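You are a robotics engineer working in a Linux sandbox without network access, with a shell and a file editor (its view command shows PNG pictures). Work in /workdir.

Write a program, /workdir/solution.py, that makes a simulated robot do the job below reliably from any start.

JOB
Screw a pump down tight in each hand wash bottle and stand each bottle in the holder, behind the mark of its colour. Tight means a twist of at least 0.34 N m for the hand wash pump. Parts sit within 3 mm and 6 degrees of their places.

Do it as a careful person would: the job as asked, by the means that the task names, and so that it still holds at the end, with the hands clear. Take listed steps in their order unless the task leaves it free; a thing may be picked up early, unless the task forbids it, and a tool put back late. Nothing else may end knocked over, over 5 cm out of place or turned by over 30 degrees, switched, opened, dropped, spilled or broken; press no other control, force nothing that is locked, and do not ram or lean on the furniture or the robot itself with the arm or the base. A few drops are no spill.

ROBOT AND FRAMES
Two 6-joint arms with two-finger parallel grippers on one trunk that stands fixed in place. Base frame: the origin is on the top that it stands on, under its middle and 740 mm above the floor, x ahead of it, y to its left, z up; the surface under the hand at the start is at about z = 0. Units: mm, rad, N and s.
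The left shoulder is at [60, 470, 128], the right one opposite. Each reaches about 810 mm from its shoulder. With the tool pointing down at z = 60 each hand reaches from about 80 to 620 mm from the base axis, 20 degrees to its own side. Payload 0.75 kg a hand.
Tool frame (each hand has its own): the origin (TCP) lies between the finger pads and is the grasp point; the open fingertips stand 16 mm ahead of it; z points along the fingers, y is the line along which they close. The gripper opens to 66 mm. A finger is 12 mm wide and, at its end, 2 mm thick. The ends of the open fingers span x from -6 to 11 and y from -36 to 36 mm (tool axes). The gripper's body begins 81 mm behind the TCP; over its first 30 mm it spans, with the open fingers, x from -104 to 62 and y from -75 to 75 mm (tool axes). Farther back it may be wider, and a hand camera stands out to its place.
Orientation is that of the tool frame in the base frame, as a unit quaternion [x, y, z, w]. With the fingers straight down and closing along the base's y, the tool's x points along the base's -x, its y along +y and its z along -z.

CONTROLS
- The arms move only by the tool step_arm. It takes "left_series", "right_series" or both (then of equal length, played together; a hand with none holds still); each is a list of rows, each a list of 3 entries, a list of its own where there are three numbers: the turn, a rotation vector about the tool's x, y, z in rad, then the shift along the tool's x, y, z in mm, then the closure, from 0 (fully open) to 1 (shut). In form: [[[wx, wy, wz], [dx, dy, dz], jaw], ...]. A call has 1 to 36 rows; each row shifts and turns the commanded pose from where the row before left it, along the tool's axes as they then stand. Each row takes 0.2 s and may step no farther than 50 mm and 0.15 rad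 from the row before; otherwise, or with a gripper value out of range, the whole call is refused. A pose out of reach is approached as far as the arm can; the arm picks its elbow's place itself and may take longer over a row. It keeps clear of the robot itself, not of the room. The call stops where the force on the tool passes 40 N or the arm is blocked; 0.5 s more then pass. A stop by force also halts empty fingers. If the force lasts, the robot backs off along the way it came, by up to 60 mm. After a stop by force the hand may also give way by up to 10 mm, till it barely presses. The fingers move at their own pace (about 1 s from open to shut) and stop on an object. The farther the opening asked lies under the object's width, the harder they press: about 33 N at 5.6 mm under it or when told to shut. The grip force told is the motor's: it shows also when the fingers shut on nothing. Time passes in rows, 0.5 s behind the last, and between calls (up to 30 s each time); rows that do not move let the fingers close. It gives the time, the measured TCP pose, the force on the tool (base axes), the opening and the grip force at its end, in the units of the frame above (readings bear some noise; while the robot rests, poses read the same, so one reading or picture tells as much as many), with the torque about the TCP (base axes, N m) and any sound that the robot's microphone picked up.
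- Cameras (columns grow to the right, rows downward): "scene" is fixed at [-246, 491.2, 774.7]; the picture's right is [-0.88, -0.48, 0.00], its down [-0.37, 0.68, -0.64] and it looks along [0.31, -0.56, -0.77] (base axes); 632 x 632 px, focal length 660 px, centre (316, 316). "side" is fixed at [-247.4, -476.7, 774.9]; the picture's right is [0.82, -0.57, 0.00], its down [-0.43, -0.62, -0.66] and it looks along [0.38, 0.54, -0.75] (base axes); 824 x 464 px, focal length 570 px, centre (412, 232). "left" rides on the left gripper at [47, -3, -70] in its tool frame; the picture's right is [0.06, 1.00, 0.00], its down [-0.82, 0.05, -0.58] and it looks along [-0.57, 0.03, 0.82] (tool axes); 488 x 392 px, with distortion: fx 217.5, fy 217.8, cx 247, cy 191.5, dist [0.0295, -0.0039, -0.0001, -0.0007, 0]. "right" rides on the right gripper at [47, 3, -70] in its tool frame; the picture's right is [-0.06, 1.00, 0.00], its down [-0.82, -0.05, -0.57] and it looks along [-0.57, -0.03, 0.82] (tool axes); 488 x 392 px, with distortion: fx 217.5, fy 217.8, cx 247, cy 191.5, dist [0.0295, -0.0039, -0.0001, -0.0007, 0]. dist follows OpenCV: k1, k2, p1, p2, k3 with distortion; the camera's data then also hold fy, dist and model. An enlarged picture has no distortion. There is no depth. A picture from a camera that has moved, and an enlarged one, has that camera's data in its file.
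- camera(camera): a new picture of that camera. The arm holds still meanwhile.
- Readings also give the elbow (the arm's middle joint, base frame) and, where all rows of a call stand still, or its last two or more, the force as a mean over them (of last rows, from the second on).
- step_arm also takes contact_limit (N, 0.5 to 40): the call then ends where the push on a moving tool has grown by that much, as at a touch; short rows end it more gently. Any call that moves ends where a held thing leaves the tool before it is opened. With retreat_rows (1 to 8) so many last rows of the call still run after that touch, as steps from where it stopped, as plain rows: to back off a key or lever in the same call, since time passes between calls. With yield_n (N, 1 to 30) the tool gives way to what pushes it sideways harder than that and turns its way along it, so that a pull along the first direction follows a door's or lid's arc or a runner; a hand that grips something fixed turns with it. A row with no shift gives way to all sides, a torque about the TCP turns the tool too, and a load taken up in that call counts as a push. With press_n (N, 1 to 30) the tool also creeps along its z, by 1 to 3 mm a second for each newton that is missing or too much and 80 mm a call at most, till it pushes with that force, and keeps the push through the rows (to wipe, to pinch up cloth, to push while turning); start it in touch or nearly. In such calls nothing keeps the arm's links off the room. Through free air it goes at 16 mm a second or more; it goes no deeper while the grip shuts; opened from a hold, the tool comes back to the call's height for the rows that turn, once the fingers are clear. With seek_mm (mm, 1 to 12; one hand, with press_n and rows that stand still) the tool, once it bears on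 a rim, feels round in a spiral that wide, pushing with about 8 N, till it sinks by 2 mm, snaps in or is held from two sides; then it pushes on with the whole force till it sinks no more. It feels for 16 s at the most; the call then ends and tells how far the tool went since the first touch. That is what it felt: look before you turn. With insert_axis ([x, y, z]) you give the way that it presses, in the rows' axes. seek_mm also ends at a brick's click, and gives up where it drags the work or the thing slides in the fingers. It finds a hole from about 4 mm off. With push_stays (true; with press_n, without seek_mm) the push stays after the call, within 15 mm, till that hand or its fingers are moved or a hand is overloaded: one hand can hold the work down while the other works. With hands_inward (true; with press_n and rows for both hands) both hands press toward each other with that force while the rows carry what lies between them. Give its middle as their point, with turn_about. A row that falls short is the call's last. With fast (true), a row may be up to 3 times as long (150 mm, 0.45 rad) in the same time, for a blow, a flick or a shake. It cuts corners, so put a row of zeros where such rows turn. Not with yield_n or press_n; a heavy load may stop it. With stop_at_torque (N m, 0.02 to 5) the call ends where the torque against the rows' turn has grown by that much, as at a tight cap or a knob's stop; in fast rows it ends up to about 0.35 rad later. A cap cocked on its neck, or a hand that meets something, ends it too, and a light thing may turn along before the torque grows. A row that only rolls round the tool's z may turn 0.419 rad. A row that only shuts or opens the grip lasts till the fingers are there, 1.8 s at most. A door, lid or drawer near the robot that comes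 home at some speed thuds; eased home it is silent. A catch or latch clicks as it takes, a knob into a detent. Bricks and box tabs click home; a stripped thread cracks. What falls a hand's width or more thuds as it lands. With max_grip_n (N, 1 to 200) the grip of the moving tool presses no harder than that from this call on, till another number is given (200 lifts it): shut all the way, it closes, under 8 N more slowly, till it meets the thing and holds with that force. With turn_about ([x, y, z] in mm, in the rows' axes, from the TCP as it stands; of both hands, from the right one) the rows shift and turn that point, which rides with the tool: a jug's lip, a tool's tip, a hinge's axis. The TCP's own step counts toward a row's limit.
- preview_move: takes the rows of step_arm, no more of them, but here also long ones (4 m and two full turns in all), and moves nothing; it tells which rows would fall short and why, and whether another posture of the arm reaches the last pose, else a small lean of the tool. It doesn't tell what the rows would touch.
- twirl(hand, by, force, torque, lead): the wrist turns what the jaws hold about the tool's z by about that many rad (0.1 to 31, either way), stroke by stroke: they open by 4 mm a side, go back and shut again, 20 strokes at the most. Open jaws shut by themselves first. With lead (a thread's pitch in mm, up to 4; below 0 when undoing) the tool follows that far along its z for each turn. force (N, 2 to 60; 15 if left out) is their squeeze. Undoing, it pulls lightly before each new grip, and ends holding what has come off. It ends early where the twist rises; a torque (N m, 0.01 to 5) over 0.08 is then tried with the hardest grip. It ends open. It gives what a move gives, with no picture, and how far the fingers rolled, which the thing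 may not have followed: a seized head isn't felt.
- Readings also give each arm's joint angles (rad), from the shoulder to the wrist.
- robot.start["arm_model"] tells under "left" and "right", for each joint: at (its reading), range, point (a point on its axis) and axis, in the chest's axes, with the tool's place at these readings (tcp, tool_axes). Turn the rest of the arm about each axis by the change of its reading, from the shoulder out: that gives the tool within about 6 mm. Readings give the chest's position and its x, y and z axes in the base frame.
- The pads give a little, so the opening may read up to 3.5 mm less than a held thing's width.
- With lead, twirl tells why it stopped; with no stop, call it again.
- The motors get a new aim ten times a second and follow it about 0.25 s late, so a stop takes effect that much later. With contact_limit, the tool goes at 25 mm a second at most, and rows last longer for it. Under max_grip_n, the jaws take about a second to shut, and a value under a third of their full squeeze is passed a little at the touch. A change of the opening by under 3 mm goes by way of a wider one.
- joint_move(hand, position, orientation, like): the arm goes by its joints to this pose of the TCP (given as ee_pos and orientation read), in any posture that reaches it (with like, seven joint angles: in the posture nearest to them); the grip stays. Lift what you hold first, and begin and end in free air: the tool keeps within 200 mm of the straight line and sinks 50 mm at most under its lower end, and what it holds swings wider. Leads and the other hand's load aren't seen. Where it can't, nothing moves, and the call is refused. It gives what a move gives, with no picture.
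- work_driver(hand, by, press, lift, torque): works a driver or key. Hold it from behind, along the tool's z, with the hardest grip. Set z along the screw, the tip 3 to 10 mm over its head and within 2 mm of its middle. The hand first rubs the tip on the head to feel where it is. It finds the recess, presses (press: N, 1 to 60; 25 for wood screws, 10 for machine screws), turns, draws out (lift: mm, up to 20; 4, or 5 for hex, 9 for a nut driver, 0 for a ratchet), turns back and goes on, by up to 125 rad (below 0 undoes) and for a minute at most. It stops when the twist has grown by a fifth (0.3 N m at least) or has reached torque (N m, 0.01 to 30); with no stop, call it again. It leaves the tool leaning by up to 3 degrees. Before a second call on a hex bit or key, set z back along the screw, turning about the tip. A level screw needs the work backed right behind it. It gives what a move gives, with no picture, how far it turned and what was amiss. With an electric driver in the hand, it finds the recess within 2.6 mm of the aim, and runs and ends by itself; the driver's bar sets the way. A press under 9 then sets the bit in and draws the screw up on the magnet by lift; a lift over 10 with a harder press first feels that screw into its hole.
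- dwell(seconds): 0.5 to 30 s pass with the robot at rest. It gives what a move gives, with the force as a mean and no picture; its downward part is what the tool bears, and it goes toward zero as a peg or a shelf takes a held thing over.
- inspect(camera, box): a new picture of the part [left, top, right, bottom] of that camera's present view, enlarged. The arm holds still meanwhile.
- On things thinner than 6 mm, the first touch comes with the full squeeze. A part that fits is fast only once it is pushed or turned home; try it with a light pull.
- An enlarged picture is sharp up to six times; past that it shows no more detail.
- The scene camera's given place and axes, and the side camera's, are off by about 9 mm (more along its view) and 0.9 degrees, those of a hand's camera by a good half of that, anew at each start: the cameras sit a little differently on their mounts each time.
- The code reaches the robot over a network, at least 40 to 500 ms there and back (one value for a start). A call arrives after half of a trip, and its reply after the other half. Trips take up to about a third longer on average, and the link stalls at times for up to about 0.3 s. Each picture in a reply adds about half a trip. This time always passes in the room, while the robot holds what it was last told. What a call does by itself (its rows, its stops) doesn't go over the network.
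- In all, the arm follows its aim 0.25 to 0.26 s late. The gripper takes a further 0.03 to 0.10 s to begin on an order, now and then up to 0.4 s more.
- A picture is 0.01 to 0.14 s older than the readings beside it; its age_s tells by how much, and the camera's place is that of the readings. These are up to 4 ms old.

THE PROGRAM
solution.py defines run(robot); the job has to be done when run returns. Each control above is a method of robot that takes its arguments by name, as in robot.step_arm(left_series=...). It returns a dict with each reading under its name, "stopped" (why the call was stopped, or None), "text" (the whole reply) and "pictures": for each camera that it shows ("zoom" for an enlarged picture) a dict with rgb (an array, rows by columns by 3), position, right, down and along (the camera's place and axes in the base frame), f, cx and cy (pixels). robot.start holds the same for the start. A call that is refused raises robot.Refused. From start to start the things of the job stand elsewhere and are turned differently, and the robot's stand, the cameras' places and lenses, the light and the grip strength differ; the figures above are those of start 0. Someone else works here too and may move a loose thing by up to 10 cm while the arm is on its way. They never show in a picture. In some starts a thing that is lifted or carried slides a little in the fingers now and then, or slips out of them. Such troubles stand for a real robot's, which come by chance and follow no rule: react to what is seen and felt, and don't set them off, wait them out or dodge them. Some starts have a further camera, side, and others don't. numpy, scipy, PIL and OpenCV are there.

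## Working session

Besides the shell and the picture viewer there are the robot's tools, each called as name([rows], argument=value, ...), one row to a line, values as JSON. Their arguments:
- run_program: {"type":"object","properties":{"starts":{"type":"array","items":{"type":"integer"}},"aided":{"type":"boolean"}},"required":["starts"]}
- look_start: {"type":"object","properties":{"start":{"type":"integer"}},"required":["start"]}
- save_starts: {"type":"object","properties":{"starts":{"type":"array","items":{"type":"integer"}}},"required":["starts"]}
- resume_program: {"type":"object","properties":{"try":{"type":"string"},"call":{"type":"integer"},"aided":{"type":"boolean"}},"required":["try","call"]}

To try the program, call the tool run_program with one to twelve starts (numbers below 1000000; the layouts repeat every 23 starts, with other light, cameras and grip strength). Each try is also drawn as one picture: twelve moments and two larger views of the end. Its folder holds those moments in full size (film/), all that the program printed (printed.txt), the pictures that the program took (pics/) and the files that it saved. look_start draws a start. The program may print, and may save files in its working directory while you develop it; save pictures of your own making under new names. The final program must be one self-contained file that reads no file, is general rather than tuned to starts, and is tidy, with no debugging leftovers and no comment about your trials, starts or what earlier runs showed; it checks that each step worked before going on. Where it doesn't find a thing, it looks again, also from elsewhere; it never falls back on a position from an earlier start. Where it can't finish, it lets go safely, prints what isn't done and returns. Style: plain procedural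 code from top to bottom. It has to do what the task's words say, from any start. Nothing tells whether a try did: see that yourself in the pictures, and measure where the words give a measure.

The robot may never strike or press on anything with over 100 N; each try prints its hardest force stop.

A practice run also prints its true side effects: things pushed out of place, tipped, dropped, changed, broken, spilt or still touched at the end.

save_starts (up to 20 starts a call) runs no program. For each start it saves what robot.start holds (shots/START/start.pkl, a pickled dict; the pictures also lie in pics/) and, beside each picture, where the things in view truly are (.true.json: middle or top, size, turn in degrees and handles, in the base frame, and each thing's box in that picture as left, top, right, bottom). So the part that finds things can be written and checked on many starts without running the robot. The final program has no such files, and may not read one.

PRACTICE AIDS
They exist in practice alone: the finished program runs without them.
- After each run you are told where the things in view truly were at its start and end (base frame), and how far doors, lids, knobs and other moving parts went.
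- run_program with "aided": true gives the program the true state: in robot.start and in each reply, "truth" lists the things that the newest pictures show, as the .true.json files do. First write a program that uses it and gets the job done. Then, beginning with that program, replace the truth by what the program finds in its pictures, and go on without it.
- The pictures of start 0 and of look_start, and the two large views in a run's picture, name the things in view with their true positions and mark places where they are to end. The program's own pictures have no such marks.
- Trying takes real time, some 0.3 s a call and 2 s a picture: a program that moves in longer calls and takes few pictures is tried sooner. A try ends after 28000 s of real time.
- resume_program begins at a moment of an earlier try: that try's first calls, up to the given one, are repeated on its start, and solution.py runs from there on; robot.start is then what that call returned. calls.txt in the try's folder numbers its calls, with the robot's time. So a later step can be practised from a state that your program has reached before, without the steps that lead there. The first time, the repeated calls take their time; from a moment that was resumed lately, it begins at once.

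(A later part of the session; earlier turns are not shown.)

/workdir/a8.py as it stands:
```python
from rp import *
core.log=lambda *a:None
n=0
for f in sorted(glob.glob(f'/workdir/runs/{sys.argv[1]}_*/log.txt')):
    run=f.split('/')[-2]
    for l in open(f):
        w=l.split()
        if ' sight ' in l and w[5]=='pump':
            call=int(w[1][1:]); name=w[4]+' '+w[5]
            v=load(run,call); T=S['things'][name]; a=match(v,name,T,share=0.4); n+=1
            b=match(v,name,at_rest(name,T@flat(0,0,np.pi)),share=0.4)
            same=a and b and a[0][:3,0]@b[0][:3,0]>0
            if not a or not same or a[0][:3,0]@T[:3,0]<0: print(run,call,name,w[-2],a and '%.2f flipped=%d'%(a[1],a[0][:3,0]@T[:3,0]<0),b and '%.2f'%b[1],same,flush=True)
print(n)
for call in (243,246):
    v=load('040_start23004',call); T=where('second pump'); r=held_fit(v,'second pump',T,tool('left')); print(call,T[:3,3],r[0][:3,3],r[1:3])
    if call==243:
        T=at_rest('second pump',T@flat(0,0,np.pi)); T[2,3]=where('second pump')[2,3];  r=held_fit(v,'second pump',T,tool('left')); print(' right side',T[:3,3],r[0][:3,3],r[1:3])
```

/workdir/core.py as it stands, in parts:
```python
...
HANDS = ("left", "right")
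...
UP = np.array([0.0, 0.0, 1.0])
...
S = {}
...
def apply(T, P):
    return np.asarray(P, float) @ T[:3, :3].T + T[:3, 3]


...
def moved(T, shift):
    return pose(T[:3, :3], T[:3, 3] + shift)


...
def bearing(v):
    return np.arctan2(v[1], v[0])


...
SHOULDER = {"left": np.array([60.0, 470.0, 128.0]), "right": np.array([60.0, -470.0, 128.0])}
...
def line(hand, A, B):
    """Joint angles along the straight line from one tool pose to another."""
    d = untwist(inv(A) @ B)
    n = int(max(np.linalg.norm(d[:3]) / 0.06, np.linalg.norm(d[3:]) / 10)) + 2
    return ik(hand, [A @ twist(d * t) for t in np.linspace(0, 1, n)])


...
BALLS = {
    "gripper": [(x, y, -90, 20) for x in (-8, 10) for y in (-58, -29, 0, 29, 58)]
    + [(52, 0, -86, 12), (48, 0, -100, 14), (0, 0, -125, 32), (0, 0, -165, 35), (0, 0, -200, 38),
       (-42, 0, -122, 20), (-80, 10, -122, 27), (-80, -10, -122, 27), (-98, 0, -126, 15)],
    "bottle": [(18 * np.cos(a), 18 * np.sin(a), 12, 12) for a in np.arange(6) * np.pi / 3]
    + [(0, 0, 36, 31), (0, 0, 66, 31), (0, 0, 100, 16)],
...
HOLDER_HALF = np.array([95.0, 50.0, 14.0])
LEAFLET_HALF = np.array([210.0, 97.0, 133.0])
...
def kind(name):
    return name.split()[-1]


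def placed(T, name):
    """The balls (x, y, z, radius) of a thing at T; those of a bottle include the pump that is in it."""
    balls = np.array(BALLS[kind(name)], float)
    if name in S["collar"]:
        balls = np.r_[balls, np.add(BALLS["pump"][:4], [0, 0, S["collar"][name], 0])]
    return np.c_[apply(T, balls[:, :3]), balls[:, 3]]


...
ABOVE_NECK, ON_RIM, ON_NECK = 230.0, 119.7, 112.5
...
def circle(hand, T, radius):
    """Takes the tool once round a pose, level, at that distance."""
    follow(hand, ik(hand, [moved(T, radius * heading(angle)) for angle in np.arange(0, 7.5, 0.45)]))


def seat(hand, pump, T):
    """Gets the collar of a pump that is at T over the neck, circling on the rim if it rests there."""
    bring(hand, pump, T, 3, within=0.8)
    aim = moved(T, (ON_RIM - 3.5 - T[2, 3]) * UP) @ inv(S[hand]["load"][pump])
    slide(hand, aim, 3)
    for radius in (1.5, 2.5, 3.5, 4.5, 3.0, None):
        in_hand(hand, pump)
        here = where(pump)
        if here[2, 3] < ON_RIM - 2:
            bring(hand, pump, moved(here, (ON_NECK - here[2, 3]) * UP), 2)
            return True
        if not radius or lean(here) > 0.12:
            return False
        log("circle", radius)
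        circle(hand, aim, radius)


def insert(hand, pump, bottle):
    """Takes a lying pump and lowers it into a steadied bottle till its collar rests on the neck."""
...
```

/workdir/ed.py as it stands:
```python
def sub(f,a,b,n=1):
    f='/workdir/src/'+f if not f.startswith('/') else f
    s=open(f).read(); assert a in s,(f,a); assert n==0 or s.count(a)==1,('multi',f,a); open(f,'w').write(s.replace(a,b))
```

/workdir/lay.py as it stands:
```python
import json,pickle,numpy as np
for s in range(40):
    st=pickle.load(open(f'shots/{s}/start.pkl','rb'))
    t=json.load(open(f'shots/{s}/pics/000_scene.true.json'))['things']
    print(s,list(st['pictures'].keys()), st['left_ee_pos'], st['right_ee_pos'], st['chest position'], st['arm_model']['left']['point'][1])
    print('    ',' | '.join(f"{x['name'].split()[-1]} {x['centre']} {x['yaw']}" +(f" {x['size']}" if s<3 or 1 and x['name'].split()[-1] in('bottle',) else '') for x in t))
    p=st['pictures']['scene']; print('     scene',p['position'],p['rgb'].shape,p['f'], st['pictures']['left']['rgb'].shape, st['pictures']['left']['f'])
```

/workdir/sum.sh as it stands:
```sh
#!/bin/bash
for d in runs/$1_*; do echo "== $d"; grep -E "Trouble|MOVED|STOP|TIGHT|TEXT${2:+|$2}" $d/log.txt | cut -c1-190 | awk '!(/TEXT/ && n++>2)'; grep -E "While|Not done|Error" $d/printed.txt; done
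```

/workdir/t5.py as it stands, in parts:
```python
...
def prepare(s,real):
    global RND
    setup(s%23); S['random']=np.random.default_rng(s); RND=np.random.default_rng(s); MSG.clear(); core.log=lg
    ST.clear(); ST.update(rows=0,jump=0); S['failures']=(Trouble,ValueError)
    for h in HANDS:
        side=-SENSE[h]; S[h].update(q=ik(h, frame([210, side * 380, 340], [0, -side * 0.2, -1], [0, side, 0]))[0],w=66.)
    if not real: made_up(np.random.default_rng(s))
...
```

```bash
cd /workdir; cp final_2.py solution.py; ./sum.sh 046 | grep -v TIGHT; grep -A14 " neck " runs/046_start69016/log.txt | grep -v -E "roll|refind" | cut -c1-190; for d in runs/04[0-46]_*; do n=$(grep -c " circle " $d/log.txt); m=$(grep -c " neck " $d/log.txt); [ $n -gt 2 -o $m -gt 2 ] && echo $d circles $n necks $m; done
```

```text
== runs/046_start69016
== runs/046_start69021
== runs/046_start69022
== runs/046_start92000
== runs/046_start92001
 222.9 #100 MOVED purple bottle [ 28.5  120.27  -0.09]
 244.6 #114 MOVED purple bottle [ 26.87 134.81   0.01]
== runs/046_start92002
== runs/046_start92003
== runs/046_start92004
== runs/046_start92005
== runs/046_start92006
== runs/046_start92007
== runs/046_start92008
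 302.5 #158 neck [ 1.   -0.75 -0.41] 0.86 122
 307.8 #161 in hand second pump [ 0.15 -0.65 -0.02 -0.01 -0.01  0.04] [ 133.9  -167.14  197.08] 0.88 133 F [0.1 0.4 1. ] M [-0.03  0.06  0.05] w 29.80 31.00
 312.3 #163 in hand second pump [ 0.45 -1.07 -0.25  0.05 -0.01  0.07] [ 131.39 -167.17  149.29] 0.89 114 F [0.8 0.3 1.2] M [-0.05  0.02 -0.06] w 29.80 31.20
 322.9 #170 in hand second pump [-0.24 -0.24 -0.15  0.07 -0.05  0.16] [ 130.36 -166.59  115.48] 0.87 115 F [0.5 0.2 2.5] M [-0.02  0.06  0.06] w 29.80 30.80
 340.9 #177 sight right blue bottle ([ 129.13 -166.48   -0.02] [-0.75  0.29 -0.02] 0.90 158)
 340.9 #177 collar [ 129.39 -167.06  112.96] [-0.01 -0.01  1.  ] 1.00 81
 344.1 #178 at grip [ 0.    0.01  0.   -0.35  0.52 -0.1 ]
 346.1 #180 gripped [ 0.    0.    0.01 -0.85  0.07  0.42] F [ 0.38 -0.79  3.25] M [ 0.   -0.11 -0.07] w 30.10 30.80
--
 530.5 #302 neck [-0.11 -0.16 -0.3 ] 0.93 126
 537.4 #307 in hand first pump [-0.06  0.04  0.04  0.03 -0.01 -0.09] [ 49.56 176.98 197.75] 0.96 132 F [-1.1 -0.8  1.5] M [ 0.07 -0.09  0.06] w 29.90 31.00
 541.6 #309 in hand first pump [ 0.15 -0.38  0.05 -0.03  0.02  0.08] [ 51.65 178.77 149.43] 0.97 113 F [-0.7 -0.4  0.9] M [ 0.05 -0.01  0.02] w 29.90 30.70
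 547.5 #312 in hand first pump [0.34 0.33 0.03 0.07 0.01 0.06] [ 52.87 179.63 116.7 ] 0.95 115 F [-0.2  0.3  1.6] M [ 0.08 -0.03  0.06] w 29.90 31.20
 566.3 #319 sight left purple bottle ([ 52.2  178.34  -0.32] [-0.64 -0.83 -0.32] 0.92 156)
 566.3 #319 collar [ 52.3  178.55 111.92] [0. 0. 1.] 0.99 81
 570.5 #321 at grip [ 0.    0.    0.   -0.18  0.7  -0.33]
 572.8 #323 gripped [ 0.    0.    0.   -0.15  0.48 -0.35] F [-1.12  1.14 -0.27] M [-0.04 -0.01  0.01] w 29.60 30.70
runs/040_start23002 circles 5 necks 2
runs/040_start23007 circles 4 necks 2
runs/040_start23018 circles 3 necks 2
runs/041_start23001 circles 5 necks 3
runs/042_start46006 circles 5 necks 3
runs/042_start46012 circles 4 necks 2
runs/043_start46014 circles 3 necks 2
runs/043_start46016 circles 3 necks 2
runs/044_start69004 circles 8 necks 2
runs/044_start69009 circles 15 necks 4
runs/046_start69021 circles 3 necks 2
runs/046_start92000 circles 3 necks 2
```

```bash
cd /workdir; for r in 044_start69009 044_start69004 042_start46006 041_start23001 040_start23002 040_start23007 042_start46012; do echo == $r; awk '/ neck /{p=1} / sight /{if(p==1){p=2}} p>0{print} / collar /{p=0}' runs/$r/log.txt | grep -v -E "roll|refind| sight " | sed -E 's/in hand (first|second) pump//' | cut -c1-150 | awk '/ neck /{if(buf&&c>2&&done)printf "%s",buf; if(done||!buf){buf="";c=0;done=0}} {buf=buf $0 "\n"} /circle/{c++} / collar /{done=1} END{if(c>2)printf "%s",buf}' | grep -v circle; done
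```

```text
== 044_start69009
 583.2 #312 neck [ 1.91 -0.05 -0.31] 0.87 110
 592.4 #318  [ 0.47 -0.37 -0.19  0.04  0.03 -0.02] [ 61.53 180.7  197.85] 0.99 119 F [0.  0.4 1.2] M [0.04 0.01 0.03] w 29.80 32.80
 596.7 #320  [ 0.21 -0.83  0.11 -0.03  0.01 -0.05] [ 64.62 183.49 150.24] 0.97 116 F [-0.3 -0.4  1.3] M [0.07 0.04 0.06] w 29.80 32.80
 607.7 #327  [ 0.3  -0.05  0.11 -0.01 -0.    0.2 ] [ 65.12 182.48 119.7 ] 0.95 114 F [-1.5  2.9  6. ] M [ 0.11 -0.01 -0.03] w 29.80 32.50
 612.9 #329  [ 0.02  0.02 -0.04  0.11  0.02 -0.11] [ 66.77 184.76 118.71] 0.97 112 F [-0.7 -3.1 -1.9] M [-0.03  0.01 -0.06] w 29.80 32.90
 618.5 #331  [ 0.16 -0.07  0.03  0.04 -0.01  0.03] [ 66.67 185.27 118.01] 0.98 112 F [-1.7 -4.3 -1.3] M [ 0.05  0.03 -0.08] w 29.80 33.40
 624.0 #333  [ 0.    0.03 -0.04  0.01  0.   -0.04] [ 66.74 185.86 118.19] 0.97 113 F [-0.3 -3.4 -0.1] M [-0.06  0.03 -0.06] w 29.80 33.40
 629.3 #335  [ 0.11 -0.04  0.   -0.02 -0.   -0.04] [ 66.91 185.89 118.3 ] 0.97 113 F [-1.1 -5.5 -1. ] M [-0.03 -0.01 -0.1 ] w 29.80 33.90
 634.5 #337  [-0.09  0.11 -0.03  0.03 -0.01 -0.  ] [ 66.08 185.32 118.18] 0.96 112 F [-1.4 -3.  -1.9] M [-0.02  0.05 -0.11] w 29.80 32.30
 641.6 #339  [-0.78  1.14 -0.26  0.1   0.02 -0.16] [ 65.12 186.04 231.5 ] 0.95 120 F [ 0.8 -0.5 -1.6] M [-0.04  0.02 -0.01] w 29.80 32.40
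 644.5 #341  [-0.2  -0.02  0.12 -0.08 -0.01  0.06] [ 61.62 181.13 230.25] 0.94 120 F [ 1.   2.  -0.6] M [-0.07  0.    0.07] w 29.80 33.30
 644.5 #342 neck [ 0.89  0.72 -0.12] 0.92 117
 650.4 #345  [ 0.33 -0.3  -0.17  0.05  0.03 -0.08] [ 62.95 182.05 199.35] 0.97 118 F [-0.3 -0.3  2.1] M [0.1  0.02 0.02] w 29.80 33.30
 655.1 #347  [ 0.1  -0.51  0.09 -0.01 -0.02  0.08] [ 65.88 183.69 150.64] 0.97 115 F [-0.7 -0.1  1.8] M [0.09 0.02 0.  ] w 29.80 32.70
 666.0 #354  [ 0.48 -0.73  0.1   0.2  -0.05 -0.09] [ 66.47 182.39 120.11] 0.96 117 F [-1.3  4.   9.9] M [ 0.17  0.18 -0.04] w 29.70 33.70
 671.5 #356  [ 0.14 -0.32  0.07  0.05  0.03  0.06] [ 66.68 182.84 119.99] 0.97 117 F [-1.2 -3.8  3.5] M [ 0.09  0.05 -0.06] w 29.70 32.50
 676.7 #358  [-0.09 -0.27 -0.08  0.02  0.05 -0.17] [ 68.21 184.94 120.37] 0.97 118 F [-0.4 -3.6  0. ] M [ 0.01  0.02 -0.1 ] w 29.50 32.60
 682.0 #360  [-0.05  0.48 -0.03  0.06 -0.    0.23] [ 67.86 185.88 117.97] 0.98 116 F [-3.1 -4.2 -0.4] M [ 0.02  0.11 -0.01] w 29.50 32.80
 687.8 #362  [ 0.03 -0.1  -0.04 -0.02 -0.01 -0.08] [ 68.29 186.22 117.99] 0.96 117 F [-0.7 -5.  -1.2] M [ 0.02  0.04 -0.09] w 29.50 32.60
 693.1 #364  [-0.03 -0.05 -0.06  0.04  0.   -0.02] [ 67.64 185.32 118.37] 0.97 117 F [-2.2 -4.4 -1.1] M [ 0.02  0.01 -0.06] w 29.50 32.50
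 700.3 #366  [-0.64  1.1  -0.19  0.09  0.   -0.15] [ 66.61 186.61 232.76] 0.95 125 F [-0.8  0.  -1.9] M [-0.06 -0.02  0.02] w 29.50 33.30
 703.0 #368  [ 0.   -0.02  0.01  0.02 -0.03 -0.02] [ 62.98 181.16 231.28] 0.95 125 F [ 2.   2.  -1.3] M [0.03 0.07 0.  ] w 29.50 33.00
 703.0 #369 neck [ 0.43  0.08 -0.06] 0.93 122
 708.9 #372  [-0.11 -0.08  0.21 -0.12  0.    0.08] [ 64.11 181.89 198.49] 0.97 122 F [0.5 0.1 0.9] M [ 0.09  0.01 -0.01] w 29.50 32.80
 713.3 #374  [ 1.41 -0.02 -1.32 -0.17  0.19 -0.17] [ 65.64 183.62 151.81] 0.97 115 F [-1.2 -0.5  1.2] M [0.06 0.04 0.06] w 29.50 33.20
 724.6 #381  [ 1.24 -1.15  0.28  0.04 -0.01  0.03] [ 66.93 182.78 120.14] 0.95 114 F [0.4 1.7 8. ] M [ 0.09  0.07 -0.05] w 29.50 33.00
 729.9 #383  [ 0.23  0.15 -0.02  0.02 -0.    0.2 ] [ 67.45 185.43 118.06] 0.95 114 F [-1.7 -2.5 -1.5] M [ 0.    0.03 -0.08] w 29.50 33.40
 735.3 #385  [0.16 0.03 0.03 0.01 0.02 0.  ] [ 67.56 185.9  117.8 ] 0.96 114 F [-1.4 -4.2 -0.8] M [ 0.03 -0.02 -0.11] w 29.50 32.80
 740.3 #387  [ 0.04  0.    0.02 -0.01 -0.    0.04] [ 67.71 186.   118.21] 0.95 115 F [-2.2 -4.5 -1.4] M [ 0.02  0.02 -0.1 ] w 29.50 33.10
 745.7 #389  [ 0.01 -0.08 -0.05 -0.   -0.01  0.06] [ 68.25 186.46 117.85] 0.95 114 F [-2.1 -6.1 -1.3] M [-0.01  0.04 -0.08] w 29.50 33.00
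 751.0 #391  [ 0.01 -0.04  0.02 -0.01  0.01 -0.09] [ 67.87 185.63 117.44] 0.96 114 F [-1.4 -3.6 -1.5] M [-0.03  0.06 -0.03] w 29.50 32.90
 770.3 #398 collar [ 65.98 185.04 112.36] [0. 0. 1.] 1.00 80
== 044_start69004
 225.7 #100 neck [ 1.18 -1.59 -0.89] 0.87 129
 231.5 #103  [ 0.16 -0.35 -0.07 -0.01 -0.02 -0.02] [ 139.79 -135.02  197.63] 0.96 125 F [0.5 0.5 1.7] M [-0.08  0.02 -0.03] w 30.10 33.00
 236.0 #105  [-0.37 -0.05 -0.24  0.08  0.02 -0.08] [ 139.21 -131.1   150.46] 0.98 114 F [-0.5  0.4  1.7] M [-0.07 -0.01 -0.03] w 30.10 33.00
 242.4 #108  [-0.28 -0.69 -0.16  0.27  0.06 -0.31] [ 139.52 -131.51  120.67] 0.98 113 F [-1.9 -2.7 10.2] M [-0.21  0.12  0.01] w 30.00 33.10
 247.6 #110  [-0.19 -0.26 -0.1   0.02 -0.01  0.04] [ 139.73 -130.4   120.67] 1.00 112 F [-0.8 -8.5  7.2] M [-0.08  0.08  0.04] w 30.00 33.30
 252.9 #112  [ 0.22 -0.21  0.06  0.09 -0.04  0.08] [ 141.   -131.49  120.63] 0.96 114 F [-1.2 -6.9  5.6] M [-0.06  0.1   0.02] w 30.00 33.20
 258.4 #114  [ 0.02 -0.75 -0.    0.1  -0.03  0.03] [ 139.47 -130.14  116.02] 0.97 115 F [ 0.7 -5.3 -0.4] M [0.03 0.03 0.04] w 30.00 33.10
 271.4 #120 collar [ 140.3  -130.48  113.83] [0.01 0.02 1.  ] 0.99 82
 519.2 #275 neck [1.22 1.2  0.34] 0.93 131
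 529.5 #282  [ 1.12 -1.63 -0.07 -0.06  0.1   0.35] [248.17 229.7  196.43] 0.92 122 F [ 0.4 -0.8  2.5] M [0.02 0.02 0.  ] w 30.20 33.70
 535.3 #284  [ 0.04 -0.12  0.02 -0.04  0.04  0.08] [250.8 229.5 148.3] 0.95 107 F [ 0.  -0.3  2.2] M [ 0.05  0.05 -0.03] w 30.20 33.10
 544.8 #289  [ 0.21  0.12 -0.11  0.24 -0.02 -0.35] [251.27 226.96 120.48] 0.93 107 F [-1.9  4.1 10. ] M [ 0.13 -0.06  0.08] w 30.20 33.00
 550.5 #291  [ 0.17  0.07  0.05 -0.03 -0.02  0.14] [251.35 228.72 118.13] 0.93 109 F [ 2.3 -1.9 -1.1] M [ 0.07 -0.02  0.06] w 30.20 33.20
 555.9 #293  [-0.03  0.08 -0.    0.06  0.01 -0.07] [251.5  229.84 117.8 ] 0.92 110 F [ 2.3 -1.4 -1.2] M [ 0.02 -0.02  0.09] w 30.20 32.80
 561.1 #295  [-0.12  0.18  0.01  0.05 -0.04 -0.08] [251.1  229.69 117.91] 0.93 108 F [ 3.3 -3.5 -1.8] M [-0.02  0.01  0.1 ] w 30.10 33.40
 566.2 #297  [-0.05 -0.04 -0.02  0.    0.   -0.05] [251.23 229.65 118.05] 0.93 109 F [ 3.6 -3.3 -0.9] M [0.   0.01 0.11] w 30.10 32.70
 571.6 #299  [ 0.01 -0.06 -0.02  0.03 -0.01  0.02] [251.73 229.38 117.45] 0.93 108 F [ 3.5 -2.2 -2. ] M [0.01 0.   0.1 ] w 30.10 33.10
 586.0 #305 collar [250.57 227.91 112.84] [0. 0. 1.] 1.00 81
== 042_start46006
 304.8 #166 neck [-0.24  0.33 -0.06] 0.90 132
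 309.3 #169  [ 1.07 -2.23 -0.23  0.05 -0.01 -0.23] [  -6.15 -243.52  199.36] 0.98 133 F [-0.7  0.5  1.3] M [-0.04 -0.06  0.02] w 29.90 22.90
 312.9 #171  [-0.77  1.69 -0.01  0.02  0.04  0.19] [  -6.39 -239.64  152.11] 0.93 113 F [-0.5  0.   0.7] M [-0.1  -0.04 -0.03] w 29.90 23.10
 322.0 #178  [-0.24  0.33 -0.09  0.1   0.02  0.06] [  -5.26 -240.9   120.09] 0.93 113 F [ 0.  -1.   6.7] M [-0.09  0.03  0.  ] w 29.90 23.00
 326.4 #180  [-0.14 -0.17 -0.02  0.02  0.01 -0.13] [  -6.52 -238.41  118.74] 0.93 113 F [ 2.  -4.3  0.8] M [ 0.01  0.03 -0.01] w 29.90 23.20
 331.0 #182  [-0.16 -0.16 -0.04  0.03  0.03 -0.13] [  -5.93 -238.49  118.3 ] 0.93 111 F [ 1.9 -5.8  1.6] M [ 0.02  0.01 -0.01] w 29.90 22.80
 335.4 #184  [ 0.09  0.16  0.01  0.03 -0.03  0.05] [  -5.35 -238.56  118.82] 0.93 113 F [ 0.9 -4.8  0.9] M [ 0.05  0.05 -0.01] w 29.90 23.20
 339.9 #186  [ 0.22 -1.14  0.05  0.19  0.04  0.  ] [  -3.9  -238.43  119.94] 0.98 117 F [-0.3 -9.5  6.6] M [-0.05  0.16  0.03] w 29.90 23.10
 344.4 #188  [ 0.09 -0.39 -0.02  0.03 -0.04 -0.06] [  -4.21 -238.25  121.13] 0.97 118 F [ 2.5 -1.7 -0.2] M [ 0.06  0.   -0.1 ] w 30.00 23.00
 350.6 #190  [ 1.1   1.93 -0.43 -1.36  0.06  0.12] [  -3.76 -238.91  232.28] 0.95 124 F [ 0.  -0.6 -2.4] M [-0.01  0.06 -0.01] w 30.00 23.20
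 352.8 #192  [-0.04  0.04  0.06 -0.02  0.03 -0.  ] [  -6.05 -242.88  231.73] 0.96 123 F [ 3.3 -1.5 -1.1] M [0.   0.01 0.06] w 30.00 22.80
 352.8 #193 neck [1.15 0.45 0.14] 0.90 132
 358.7 #197  [ 0.35 -0.57 -0.09  0.01 -0.02 -0.02] [  -5.41 -242.68  198.77] 0.96 122 F [0.1 0.6 1.4] M [-0.05 -0.06  0.02] w 30.00 22.90
 362.4 #199  [-0.31  0.25 -0.11  0.04  0.01  0.01] [  -4.34 -239.73  149.98] 0.94 108 F [-0.9  0.8  1.8] M [-0.04 -0.06  0.02] w 30.00 23.40
 371.4 #206  [-0.12  0.14 -0.03  0.18  0.01 -0.06] [  -5.92 -239.46  117.07] 0.93 108 F [-0.4  0.7  1.7] M [-0.02 -0.06 -0.04] w 30.00 23.20
 383.6 #212 collar [  -5.58 -239.46  112.66] [0.   0.01 1.  ] 1.00 81
== 041_start23001
 284.6 #133 neck [-1.38  0.24 -0.01] 0.83 127
 290.1 #136  [ 0.15 -0.38 -0.04 -0.    0.03 -0.05] [ 173.81 -141.17  198.75] 0.97 117 F [-0.1 -0.1  1.7] M [-0.05 -0.04  0.  ] w 29.40 33.60
 294.4 #138  [-0.24  0.14 -0.19  0.11  0.01 -0.07] [ 173.87 -138.76  151.66] 0.96 108 F [ 0.6 -0.7  1.5] M [-0.06 -0.04 -0.05] w 29.40 32.90
 302.9 #143  [-0.16  0.24  0.01  0.27  0.01 -0.17] [ 174.33 -139.05  118.15] 0.94 108 F [-0.2  0.7  2.4] M [-0.05 -0.04 -0.08] w 29.40 33.40
 307.8 #145  [-0.21 -0.33 -0.25  0.09  0.08 -0.21] [ 174.21 -136.37  118.23] 0.96 110 F [ 0.3 -2.9  0.2] M [0.03 0.02 0.07] w 29.40 33.10
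 312.8 #147  [-0.05 -0.01 -0.06  0.09 -0.   -0.03] [ 174.7  -136.33  117.81] 0.99 110 F [ 0.2 -3.7  1.1] M [0.02 0.04 0.07] w 29.40 33.00
 317.7 #149  [-0.02 -0.07  0.01  0.02 -0.    0.02] [ 174.53 -136.17  117.79] 0.97 110 F [-0.1 -4.5  0. ] M [0.02 0.03 0.04] w 29.40 33.10
 322.9 #151  [ 0.01 -0.05 -0.13  0.05  0.01 -0.  ] [ 175.95 -135.87  118.06] 0.99 110 F [-0.6 -6.4  2.8] M [-0.02  0.03  0.04] w 29.40 33.00
 328.0 #153  [-0.05  0.09  0.15  0.06 -0.   -0.14] [ 175.61 -136.11  119.86] 0.99 110 F [ 0.3 -4.1  2. ] M [0.   0.03 0.11] w 29.40 33.40
 334.7 #155  [ 0.62  0.42  0.47 -0.19 -0.13  0.4 ] [ 175.04 -136.31  231.69] 0.93 123 F [ 0.1  1.3 -1.6] M [ 0.06 -0.02  0.02] w 29.40 33.50
 337.1 #157  [ 0.02  0.    0.01 -0.01  0.01 -0.01] [ 173.55 -141.63  231.  ] 0.94 123 F [ 0.7  3.4 -0.1] M [0.05 0.02 0.05] w 29.40 32.90
 337.1 #158 neck [-0.39 -0.04  0.01] 0.86 129
 342.8 #161  [ 0.2  -0.4  -0.1   0.02  0.02 -0.09] [ 172.8  -141.1   198.84] 0.97 118 F [-0.8  0.8  1.6] M [-0.06  0.02 -0.08] w 29.40 33.20
 347.0 #163  [-0.39  0.16 -0.17  0.09  0.03 -0.02] [ 173.2  -137.75  150.54] 0.96 108 F [-0.2 -0.1  1.7] M [-0.07 -0.05 -0.06] w 29.40 32.50
 357.9 #170  [-0.3  -0.65 -0.44  0.2   0.01 -0.22] [ 173.93 -138.43  117.34] 1.00 111 F [-0.4  0.7  1.6] M [-0.05  0.02 -0.04] w 29.40 32.90
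 370.6 #176 collar [ 172.67 -137.81  111.86] [-0.  0.  1.] 1.00 80
== 040_start23002
 303.8 #139 neck [ 0.96  0.16 -0.41] 0.86 107
 310.1 #142  [ 0.24 -0.32 -0.05  0.01 -0.01 -0.05] [  55.05 -138.27  197.22] 0.98 114 F [0.9 0.4 2. ] M [-0.08 -0.07 -0.01] w 29.90 21.00
 314.8 #144  [-0.13 -0.08 -0.13 -0.03  0.02  0.05] [  54.83 -134.88  149.47] 0.99 113 F [-0.1 -0.8  2. ] M [-0.06 -0.11  0.01] w 29.90 21.40
 326.3 #151  [-0.08 -0.21 -0.12  0.17  0.07 -0.25] [  55.65 -134.28  120.65] 0.99 115 F [-0.4 -2.   7.5] M [-0.19  0.02 -0.01] w 29.90 20.90
 331.7 #153  [ 0.09 -0.28 -0.04  0.03  0.02 -0.01] [  56.17 -134.22  120.52] 0.99 112 F [ 0.5 -5.9  6. ] M [-0.09  0.05  0.  ] w 29.90 21.10
 337.1 #155  [ 0.01 -0.18 -0.05  0.06  0.02 -0.03] [  56.39 -134.08  120.45] 0.99 113 F [ 0.3 -7.1  6.1] M [-0.07  0.08 -0.01] w 29.90 21.50
 342.5 #157  [ 0.12  0.17  0.09  0.02 -0.07  0.13] [  55.52 -134.93  115.6 ] 1.00 114 F [ 0.1 -6.3 -0.9] M [0.05 0.03 0.02] w 30.10 21.10
 357.1 #163 collar [  55.15 -135.17  113.3 ] [-0.    0.02  1.  ] 1.00 81
== 040_start23007
 547.7 #275 neck [-0.12 -0.   -0.59] 0.83 118
 554.6 #279  [ 0.53 -0.95  0.02 -0.04 -0.    0.09] [ 59.25 213.82 197.75] 0.99 116 F [-0.8  0.7  1.6] M [ 0.   -0.08  0.01] w 29.80 32.80
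 558.8 #281  [ 0.26  0.06  0.06 -0.04  0.03  0.09] [ 61.44 215.01 149.39] 0.98 103 F [-0.4 -0.3  1.9] M [ 0.07 -0.04  0.03] w 29.90 33.30
 569.5 #288  [ 0.25 -0.37 -0.01  0.02 -0.07 -0.01] [ 61.27 214.05 119.15] 0.95 103 F [-1.1  1.6  6.5] M [0.14 0.04 0.02] w 29.80 32.90
 574.5 #290  [-0.08 -0.03 -0.01  0.03  0.1   0.  ] [ 63.09 215.38 119.32] 0.97 104 F [ 0.  -3.3  1.5] M [-0.03  0.07 -0.11] w 29.80 32.90
 579.6 #292  [ 0.06 -0.22  0.11  0.01 -0.    0.02] [ 63.53 215.27 119.34] 0.97 104 F [-2.3 -3.2  2.7] M [ 0.04  0.04 -0.08] w 29.80 33.00
 584.7 #294  [ 0.01  0.1  -0.04  0.05  0.02  0.03] [ 63.27 216.99 117.12] 0.98 104 F [-2.3 -6.  -1.7] M [ 0.01  0.02 -0.08] w 29.90 33.50
 605.5 #301 collar [ 63.35 215.73 112.45] [ 0.01 -0.    1.  ] 1.00 81
== 042_start46012
 470.1 #248 neck [1.02 0.14 0.45] 0.83 104
 476.4 #252  [ 0.42 -0.5   0.1  -0.03 -0.    0.02] [ 19.78 192.97 196.63] 0.97 120 F [-1.6 -0.1  1.4] M [ 0.02 -0.08 -0.02] w 30.10 33.20
 480.3 #254  [ 0.41 -0.92 -0.08  0.    0.05  0.13] [ 22.91 195.07 149.24] 0.99 113 F [ 0.3 -0.3  0.5] M [ 0.05 -0.05  0.02] w 30.10 32.50
 485.9 #257  [ 0.39 -0.22  0.07  0.39 -0.03 -0.34] [ 21.79 194.01 120.38] 0.96 116 F [-0.9  2.3  9.8] M [ 0.24  0.14 -0.02] w 29.80 33.20
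 490.8 #259  [ 0.15 -0.24 -0.    0.02  0.03  0.01] [ 22.05 194.03 120.37] 0.96 115 F [-3.4 -3.   3.6] M [ 0.04  0.01 -0.02] w 29.80 33.30
 495.6 #261  [-0.06 -0.12 -0.03  0.03  0.01 -0.04] [ 22.71 195.22 120.2 ] 0.98 114 F [-3.2 -3.8  1.1] M [ 0.01  0.02 -0.06] w 29.80 33.10
 500.5 #263  [ 0.11  0.16  0.03  0.03 -0.01  0.13] [ 22.84 196.23 117.1 ] 0.97 117 F [-3.7 -4.4 -0.6] M [ 0.02  0.03 -0.1 ] w 29.80 33.10
 520.1 #270 collar [ 21.81 195.75 112.86] [0.01 0.   1.  ] 0.99 80
```

```bash
cd /workdir; python3 - <<'E'
from ed import sub
sub('80_work.py','''        circle(hand, aim, radius)


def insert''','''        circle(hand, moved(aim, min(here[2, 3] - ON_RIM, 0) * UP), radius)


def insert''')
E
cat src/*.py > core.py; ls -lt *.py | head -40; wc -l lay.py t5.py t4.py t3.py a8.py x_tests.py; cat t5.py; cat x_tests.py | head -60
```

```text
-rw-r--r-- 1 agent agent 89191 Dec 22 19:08 core.py
-rw-r--r-- 1 agent agent 87626 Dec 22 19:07 solution.py
-rw-r--r-- 1 agent agent  1422 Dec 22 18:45 off.py
-rw-r--r-- 1 agent agent 87626 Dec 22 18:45 final_2.py
-rw-r--r-- 1 agent agent 91527 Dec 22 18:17 dev_044.py
-rw-r--r-- 1 agent agent   636 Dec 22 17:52 l3.py
-rw-r--r-- 1 agent agent   499 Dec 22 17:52 l2.py
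-rw-r--r-- 1 agent agent 90843 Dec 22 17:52 dev_043.py
-rw-r--r-- 1 agent agent   778 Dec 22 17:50 l1.py
-rw-r--r-- 1 agent agent  1169 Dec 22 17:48 h8.py
-rw-r--r-- 1 agent agent   964 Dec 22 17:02 h7.py
-rw-r--r-- 1 agent agent  2100 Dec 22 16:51 h5.py
-rw-r--r-- 1 agent agent   772 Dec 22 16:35 h6.py
-rw-r--r-- 1 agent agent   445 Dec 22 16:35 h4.py
-rw-r--r-- 1 agent agent  1478 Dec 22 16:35 h3.py
-rw-r--r-- 1 agent agent  2402 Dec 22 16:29 h2.py
-rw-r--r-- 1 agent agent  1652 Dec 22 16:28 h1.py
-rw-r--r-- 1 agent agent  1025 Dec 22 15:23 a8.py
-rw-r--r-- 1 agent agent  1474 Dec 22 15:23 t.py
-rw-r--r-- 1 agent agent   774 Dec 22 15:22 a7.py
-rw-r--r-- 1 agent agent   676 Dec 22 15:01 a6.py
-rw-r--r-- 1 agent agent  1020 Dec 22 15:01 a5.py
-rw-r--r-- 1 agent agent   322 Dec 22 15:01 st.py
-rw-r--r-- 1 agent agent  2748 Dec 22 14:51 t5.py
-rw-r--r-- 1 agent agent   469 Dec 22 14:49 q.py
-rw-r--r-- 1 agent agent   623 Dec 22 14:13 mont.py
-rw-r--r-- 1 agent agent 84614 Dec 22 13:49 final_1.py
-rw-r--r-- 1 agent agent  2377 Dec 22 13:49 x_dev.py
-rw-r--r-- 1 agent agent   424 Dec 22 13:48 a4.py
-rw-r--r-- 1 agent agent  1701 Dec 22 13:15 x_drop.py
-rw-r--r-- 1 agent agent   296 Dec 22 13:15 x_tests.py
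-rw-r--r-- 1 agent agent  1086 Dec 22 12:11 a3.py
-rw-r--r-- 1 agent agent   665 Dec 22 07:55 a2.py
-rw-r--r-- 1 agent agent   755 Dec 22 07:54 a.py
-rw-r--r-- 1 agent agent   929 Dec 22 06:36 b.py
-rw-r--r-- 1 agent agent   704 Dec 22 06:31 x1.py
-rw-r--r-- 1 agent agent   997 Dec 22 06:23 rp.py
-rw-r--r-- 1 agent agent   580 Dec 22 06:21 held.py
-rw-r--r-- 1 agent agent   933 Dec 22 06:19 pv.py
-rw-r--r-- 1 agent agent  3264 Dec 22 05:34 t3.py
   7 lay.py
  56 t5.py
  15 t4.py
  62 t3.py
  18 a8.py
   2 x_tests.py
 160 total
"""dry run with sloppy arms, made-up layouts and the retry loop. usage: t5.py 'range(..)' [real]"""
import t3
from t3 import *
RND=np.random.default_rng(0)
def follow(h,Q,**k):
    t3.follow(h,Q)
    q=S[h]['q']
    T=fk(h,q); e=ik(h,moved(T,RND.normal(0,[1.0,1.0,1.3])))[0]
    if not np.isnan(e).any() and np.abs(e-q).max()<0.2: S[h]['q']=e+RND.normal(0,[0,0,0,.004,.004,.004])
core.follow=follow
def settle(h,q,within=1): S[h]['q']=q.copy()
core.settle=settle
def in_hand(h,n):
    T=where(n); g=tool(h); hinge=pose(g[:3,:3],g[:3,3])
    S[h]['load'][n]=twist([0,RND.normal(0,0.012),0,RND.normal(0,.3),0,RND.normal(0,.4)])@S[h]['load'][n]
    return inv(S[h]['load'][n])
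core.in_hand=in_hand
def sight(h,n): S['things'][n]=moved(S['things'][n],np.r_[RND.normal(0,.7,2),0])
core.sight=sight
def made_up(rnd):
    L=[things_of(truth_all(s)) for s in range(23)]
    while True:
        W={}
        for n in L[0]:
            T=rnd.choice([l[n] for l in L if n in l])
            turn=rnd.normal(0,{'leaflet':.04,'holder':.12}.get(n,.25))
            W[n]=moved(flat(0,0,turn)@moved(T,-T[:3,3]*[1,1,0]),T[:3,3]*[1,1,0]+np.r_[rnd.normal(0,15,2),0])
        if rnd.uniform()<.2: W['blue bottle'],W['purple bottle']=W['purple bottle'],W['blue bottle']
        S['things']=W
        if all(spot_gaps(n,[W[n]])[0]>(22 if 'bottle' in n else 15) for n in W if kind(n) in BALLS) and room_gap(corners('holder',W['holder'],0),('holder',)).min()>30: return
def survey():
    for h in HANDS: park(h)
def work():
    survey()
    order = BOTTLES[::-1] if S["setbacks"] % 2 else BOTTLES
    for b in order:
        if b not in S['tight']: core.fit_pump(b)
    for b in order:
        if not standing_right(b): core.shift(b, [pocket(b)], [HIGH_CARRY], lambda hand, name, _: lower_into_pocket(hand, name))
    survey()
def prepare(s,real):
    global RND
    setup(s%23); S['random']=np.random.default_rng(s); RND=np.random.default_rng(s); MSG.clear(); core.log=lg
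    ST.clear(); ST.update(rows=0,jump=0); S['failures']=(Trouble,ValueError)
    for h in HANDS:
        side=-SENSE[h]; S[h].update(q=ik(h, frame([210, side * 380, 340], [0, -side * 0.2, -1], [0, side, 0]))[0],w=66.)
    if not real: made_up(np.random.default_rng(s))
def dry(s,real):
    prepare(s,real); t=time.time()
    while S['setbacks']<8:
        try: work(); break
        except S['failures'] as e:
            MSG.append('TROUBLE '+str(e)+' @'+'>'.join(f.name for f in traceback.extract_tb(e.__traceback__)[2:])); S['setbacks']+=1; let_go()
    print(s,'FAIL' if S['setbacks']>=8 else 'ok%d'%S['setbacks'],' | '.join(MSG),'jump %.2f sim %.0fs cpu %.0fs'%(ST['jump'],ST['rows']*.2,time.time()-t),flush=True)
if __name__=='__main__':
    for s in eval(sys.argv[1]): dry(s,len(sys.argv)>2)
def in_neck(n,p): return kind(n)=='pump' and 130<p[2,3]<185 and p[2,2]>0.98 and np.linalg.norm((p-S['things']['blue bottle'])[:2,3])<10
TESTS={('031_start104',67):lambda n,p:kind(n)=='pump' and p[2,3]>130,('031_start109',68):lambda n,p:kind(n)=='pump' and p[2,3]>222,('031_start110',73):in_neck}
```

```bash
cd /workdir; (OPENBLAS_NUM_THREADS=1 timeout 560 python3 t5.py 'range(2000,2060)' > p1.out 2>&1 &  OPENBLAS_NUM_THREADS=1 timeout 560 python3 t5.py 'range(2100,2160)' > p2.out 2>&1; wait); cat p1.out p2.out | awk '{print $2}' | sort | uniq -c; grep -h -v " ok0 " p1.out p2.out | cut -c1-420 | head -20
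```

```text
      3 FAIL
     96 ok0
      1 ok1
2014 FAIL ST(55,-150) | blue r h18 (55,-150) | second pump l h18 (40,255) [z-1 g30] | second pump l h18 (40,255) [z0 g30] | second pump l h18 (40,255) [z0 g30] | TROUBLE there is no place to work on the purple bottle @fit_pump | second pump l h18 (40,255) [z0 g31] | second pump l h18 (40,255) [z0 g31] | second pump l h18 (40,255) [z0 g30] | TROUBLE there is no place to work on the purple bottle @fit_pump | second pum
2021 ok1 second pump l h18 (175,300) [z0 g36] | ST(38,130) | first pump r h18 (175,-285) [z-72 g34] | first pump r h18 (175,-285) [z0 g35] | first pump r h18 (175,-285) [z0 g35] | TROUBLE there is no place to work on the purple bottle @fit_pump | first pump r h18 (250,-360) [z-1 g34] | ST(265,-210) | purple r h18 (265,-210) | purple r h41 (140,-118) | blue l h41 (182,-33) jump 0.14 sim 600s cpu 18s
2100 FAIL first pump r h18 (235,-300) [z0 g62] | first pump r h18 (265,-285) [z0 g57] | first pump r h18 (295,-315) [z0 g29] | TROUBLE there is no place to work on the blue bottle @fit_pump | second pump l h18 (220,345) [z0 g22] | ST(145,195) | purple l h18 (145,195) | first pump r h18 (295,-315) [z0 g28] | first pump r h18 (295,-360) [z0 g27] | first pump r h18 (295,-360) [z0 g67] | TROUBLE there is no place to work
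2140 FAIL first pump r h18 (55,-255) [z-1 g25] | ST(132,-133) | second pump l h18 (145,285) [z-0 g37] | second pump l h18 (145,285) [z0 g46] | second pump l h18 (145,285) [z2 g29] | TROUBLE there is no place to work on the purple bottle @fit_pump | second pump l h18 (145,285) [z2 g29] | second pump l h18 (145,285) [z-0 g45] | second pump l h18 (100,285) [z0 g45] | TROUBLE there is no place to work on the purple bottl
```

```bash
cd /workdir; cat t3.py; cat lay.py; grep -h -E "^(2014|2100|2140)" p1.out p2.out | tr '|' '\n' | cut -c1-110 | awk '/^2[01]/{n=0} n++<14'
```

```text
"""dry run of the whole plan with perfect arms and eyes. usage: t3.py starts seed [jitter]"""
from dev import *
import traceback
MSG=[]; ST={}; core.ft=lambda h:()
core.angles=lambda h:S[h]['q']
core.motor_angles=core.angles
core.width=lambda h:S[h]['w']
def follow(h,Q,**k):
    Q=np.atleast_2d(Q); ST['rows']+=len(Q)+3
    assert not np.isnan(Q).any()
    ST['jump']=max(ST['jump'],np.abs(np.diff(np.r_[[S[h]['q']],Q],axis=0)).max())
    S[h]['q']=Q[-1].copy()
core.follow=follow
def set_jaws(h,o,**k):
    S[h]['jaw']=max(1-o/OPEN,0); S[h]['w']=o if o else ST['thick']; ST['rows']+=11; return S[h]['w']
core.set_jaws=set_jaws
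_g=core.grasp
def grasp(h,n,g,t): ST['thick']=t; _g(h,n,g,t)
core.grasp=grasp
core.settle=lambda *a,**k:None
core.sight=lambda *a:None; core.watch=lambda:None; core.sight_neck=lambda *a:None; core.sight_collar=lambda *a:0
core.in_hand=lambda h,n:inv(S[h]['load'][n]); core.picture=lambda *a:None; core.recheck=lambda *a:True
def felt(h):
    d=np.abs(S[h]['q'][5]-ST.get('roll',S[h]['q'][5])); ST['roll']=S[h]['q'][5]
    ST['turned']+=d if d<0.4 else 0.3
    return 0.12+max(0,ST['turned']-ST['need'])*1.1
core.twist_felt=felt
_s=core.screw
def screw(h,b): ST.update(turned=0,need=S['random'].uniform(8.5,12)); _s(h,b)
core.screw=screw
_fr=core.find_route
def fr(h,e,m,s,j,c):
    t=time.time(); r=_fr(h,e,m,s,j,c)
    if c>250 and r: MSG.append('[m%.0f]'%m)
    return r
core.find_route=fr
def lg(*a):
    if a[0]=='SHIFT': MSG.append('%s%s %s h%d (%.0f,%.0f)'%('' if a[5] else 'VIA ',a[1].replace(' bottle',''),a[2][0],a[4],*a[3][:2])+(' [z%.0f g%.0f]'%(a[6][2,3],grip_leeway(a[2],[S['things'][a[1]]@a[6]],(a[1],'table','arm'),jaws_for(a[1],a[6])[0])[0]) if 'pump' in a[1] else ''))
    if a[0]=='STATION': MSG.append('ST(%.0f,%.0f)'%tuple(a[4][:2]))
def jitter(rnd):
    name=rnd.choice([n for n in S['things'] if n!='leaflet']); T=S['things'][name]
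    for _ in range(200):
        T2=moved(T,rnd.uniform(40,100)*heading(rnd.uniform(0,6.3)))
        if name=='holder':
            S['things'][name]=T2
            ok=all(spot_gaps(n,[S['things'][n]])[0]>8 for n in S['things'] if kind(n) in BALLS) and room_gap(corners('holder',T2,0),('holder',)).min()>8
            S['things'][name]=T
        else: ok=spot_gaps(name,[T2])[0]>8
        if ok: S['things'][name]=T2; MSG.append('<%s %.0f %.0f>'%(name,*T2[:2,3])); return
def dry(s,seed,jit):
    st=setup(s); S['random']=np.random.default_rng(s+seed); MSG.clear(); t=time.time(); core.log=lg
    ST.clear(); ST.update(rows=0,jump=0)
    for h in HANDS:
        side=-SENSE[h]; S[h].update(q=ik(h, frame([210, side * 380, 340], [0, -side * 0.2, -1], [0, side, 0]))[0],w=66.)
    if jit: jitter(np.random.default_rng(1000*seed+s))
    try:
        for b in BOTTLES: core.fit_pump(b)
        for b in BOTTLES: core.stand(b) if hasattr(core,'stand') else core.shift(b, [pocket(b)], [HIGH_CARRY], lambda hand, name, _: lower_into_pocket(hand, name))
    except Trouble as e: MSG.append('FAIL '+str(e)+' @'+'>'.join(f.name for f in traceback.extract_tb(e.__traceback__)[1:]))
    print(s,' | '.join(MSG),'jump %.2f sim %.0fs cpu %.0fs'%(ST['jump'],ST['rows']*.2,time.time()-t),flush=True)
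if __name__=='__main__':
    for s in eval(sys.argv[1]): dry(s,int(sys.argv[2]),len(sys.argv)>3)
import json,pickle,numpy as np
for s in range(40):
    st=pickle.load(open(f'shots/{s}/start.pkl','rb'))
    t=json.load(open(f'shots/{s}/pics/000_scene.true.json'))['things']
    print(s,list(st['pictures'].keys()), st['left_ee_pos'], st['right_ee_pos'], st['chest position'], st['arm_model']['left']['point'][1])
    print('    ',' | '.join(f"{x['name'].split()[-1]} {x['centre']} {x['yaw']}" +(f" {x['size']}" if s<3 or 1 and x['name'].split()[-1] in('bottle',) else '') for x in t))
    p=st['pictures']['scene']; print('     scene',p['position'],p['rgb'].shape,p['f'], st['pictures']['left']['rgb'].shape, st['pictures']['left']['f'])
2014 FAIL ST(55,-150) 
 blue r h18 (55,-150) 
 second pump l h18 (40,255) [z-1 g30] 
 second pump l h18 (40,255) [z0 g30] 
 second pump l h18 (40,255) [z0 g30] 
 TROUBLE there is no place to work on the purple bottle @fit_pump 
 second pump l h18 (40,255) [z0 g31] 
 second pump l h18 (40,255) [z0 g31] 
 second pump l h18 (40,255) [z0 g30] 
 TROUBLE there is no place to work on the purple bottle @fit_pump 
 second pump l h18 (40,255) [z0 g29] 
 second pump l h18 (40,255) [z0 g30] 
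 second pump l h18 (40,255) [z1 g29] 
 TROUBLE there is no place to work on the purple bottle @fit_pump 
2100 FAIL first pump r h18 (235,-300) [z0 g62] 
 first pump r h18 (265,-285) [z0 g57] 
 first pump r h18 (295,-315) [z0 g29] 
 TROUBLE there is no place to work on the blue bottle @fit_pump 
 second pump l h18 (220,345) [z0 g22] 
 ST(145,195) 
 purple l h18 (145,195) 
 first pump r h18 (295,-315) [z0 g28] 
 first pump r h18 (295,-360) [z0 g27] 
 first pump r h18 (295,-360) [z0 g67] 
 TROUBLE there is no place to work on the blue bottle @fit_pump 
 first pump r h18 (295,-360) [z0 g64] 
 first pump r h18 (295,-360) [z0 g68] 
 first pump r h18 (295,-360) [z0 g65] 
2140 FAIL first pump r h18 (55,-255) [z-1 g25] 
 ST(132,-133) 
 second pump l h18 (145,285) [z-0 g37] 
 second pump l h18 (145,285) [z0 g46] 
 second pump l h18 (145,285) [z2 g29] 
 TROUBLE there is no place to work on the purple bottle @fit_pump 
 second pump l h18 (145,285) [z2 g29] 
 second pump l h18 (145,285) [z-0 g45] 
 second pump l h18 (100,285) [z0 g45] 
 TROUBLE there is no place to work on the purple bottle @fit_pump 
 second pump l h18 (115,270) [z2 g26] 
 second pump l h18 (145,285) [z0 g39] 
 second pump l h18 (145,285) [z0 g45] 
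 TROUBLE there is no place to work on the purple bottle @fit_pump 
```

```bash
cd /workdir; cat > t6.py <<'E'
from t5 import *
def plot(W,extra=()):
    im=np.full((520,620,3),255,np.uint8); px=lambda p:(int(310-p[1]*.55),int(400-p[0]*.55))
    cv2.circle(im,px([0,0]),int(48*.55),(0,0,0),1)
    for h in HANDS: cv2.circle(im,px(SHOULDER[h]),int(114*.55),(0,0,0),1)
    for x in range(-100,601,100): cv2.line(im,px([x,-560]),px([x,560]),(225,225,225))
    for y in range(-500,501,100): cv2.line(im,px([-100,y]),px([600,y]),(225,225,225))
    for n,T in W.items():
        c={'blue':(255,100,0),'purple':(200,0,200)}.get(n.split()[0],(0,0,0))
        if kind(n) in BALLS:
            for b in placed(T,n): cv2.circle(im,px(b),int(b[3]*.55),c,1)
        else:
            hf=HOLDER_HALF if n=='holder' else LEAFLET_HALF
            P=apply(T,[[-hf[0],-hf[1],0],[hf[0],-hf[1],0],[hf[0],hf[1],0],[-hf[0],hf[1],0]]); cv2.polylines(im,[np.array([px(p) for p in P])],True,(0,120,0))
    return im
if __name__=='__main__':
    ims=[]
    for s in eval(sys.argv[1]):
        prepare(s,False); im=plot(S['things']); cv2.putText(im,str(s),(5,20),0,.6,(0,0,255)); ims.append(im)
        print(s,{n:(T[:2,3].round().tolist(),round(np.degrees(bearing(T[:3,2] if kind(n)=='pump' else T[:3,0])))) for n,T in S['things'].items()})
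    cv2.imwrite('v/p.png',np.hstack(ims))
E
OPENBLAS_NUM_THREADS=1 python3 t6.py '[2014,2100,2140]'
```

```text
2014 {'blue bottle': ([96.0, -150.0], 12), 'purple bottle': ([-10.0, 137.0], -12), 'first pump': ([239.0, -221.0], 169), 'second pump': ([125.0, 283.0], 166), 'holder': ([153.0, 76.0], -72), 'leaflet': ([406.0, 117.0], -83)}
2100 {'blue bottle': ([64.0, 96.0], 6), 'purple bottle': ([-8.0, 151.0], 9), 'first pump': ([80.0, -183.0], -173), 'second pump': ([20.0, 305.0], 167), 'holder': ([168.0, -40.0], -63), 'leaflet': ([382.0, -1.0], -86)}
2140 {'blue bottle': ([132.0, -133.0], 0), 'purple bottle': ([-4.0, 147.0], 16), 'first pump': ([59.0, -302.0], -122), 'second pump': ([170.0, 321.0], 159), 'holder': ([135.0, 82.0], -78), 'leaflet': ([396.0, 69.0], -100)}
```

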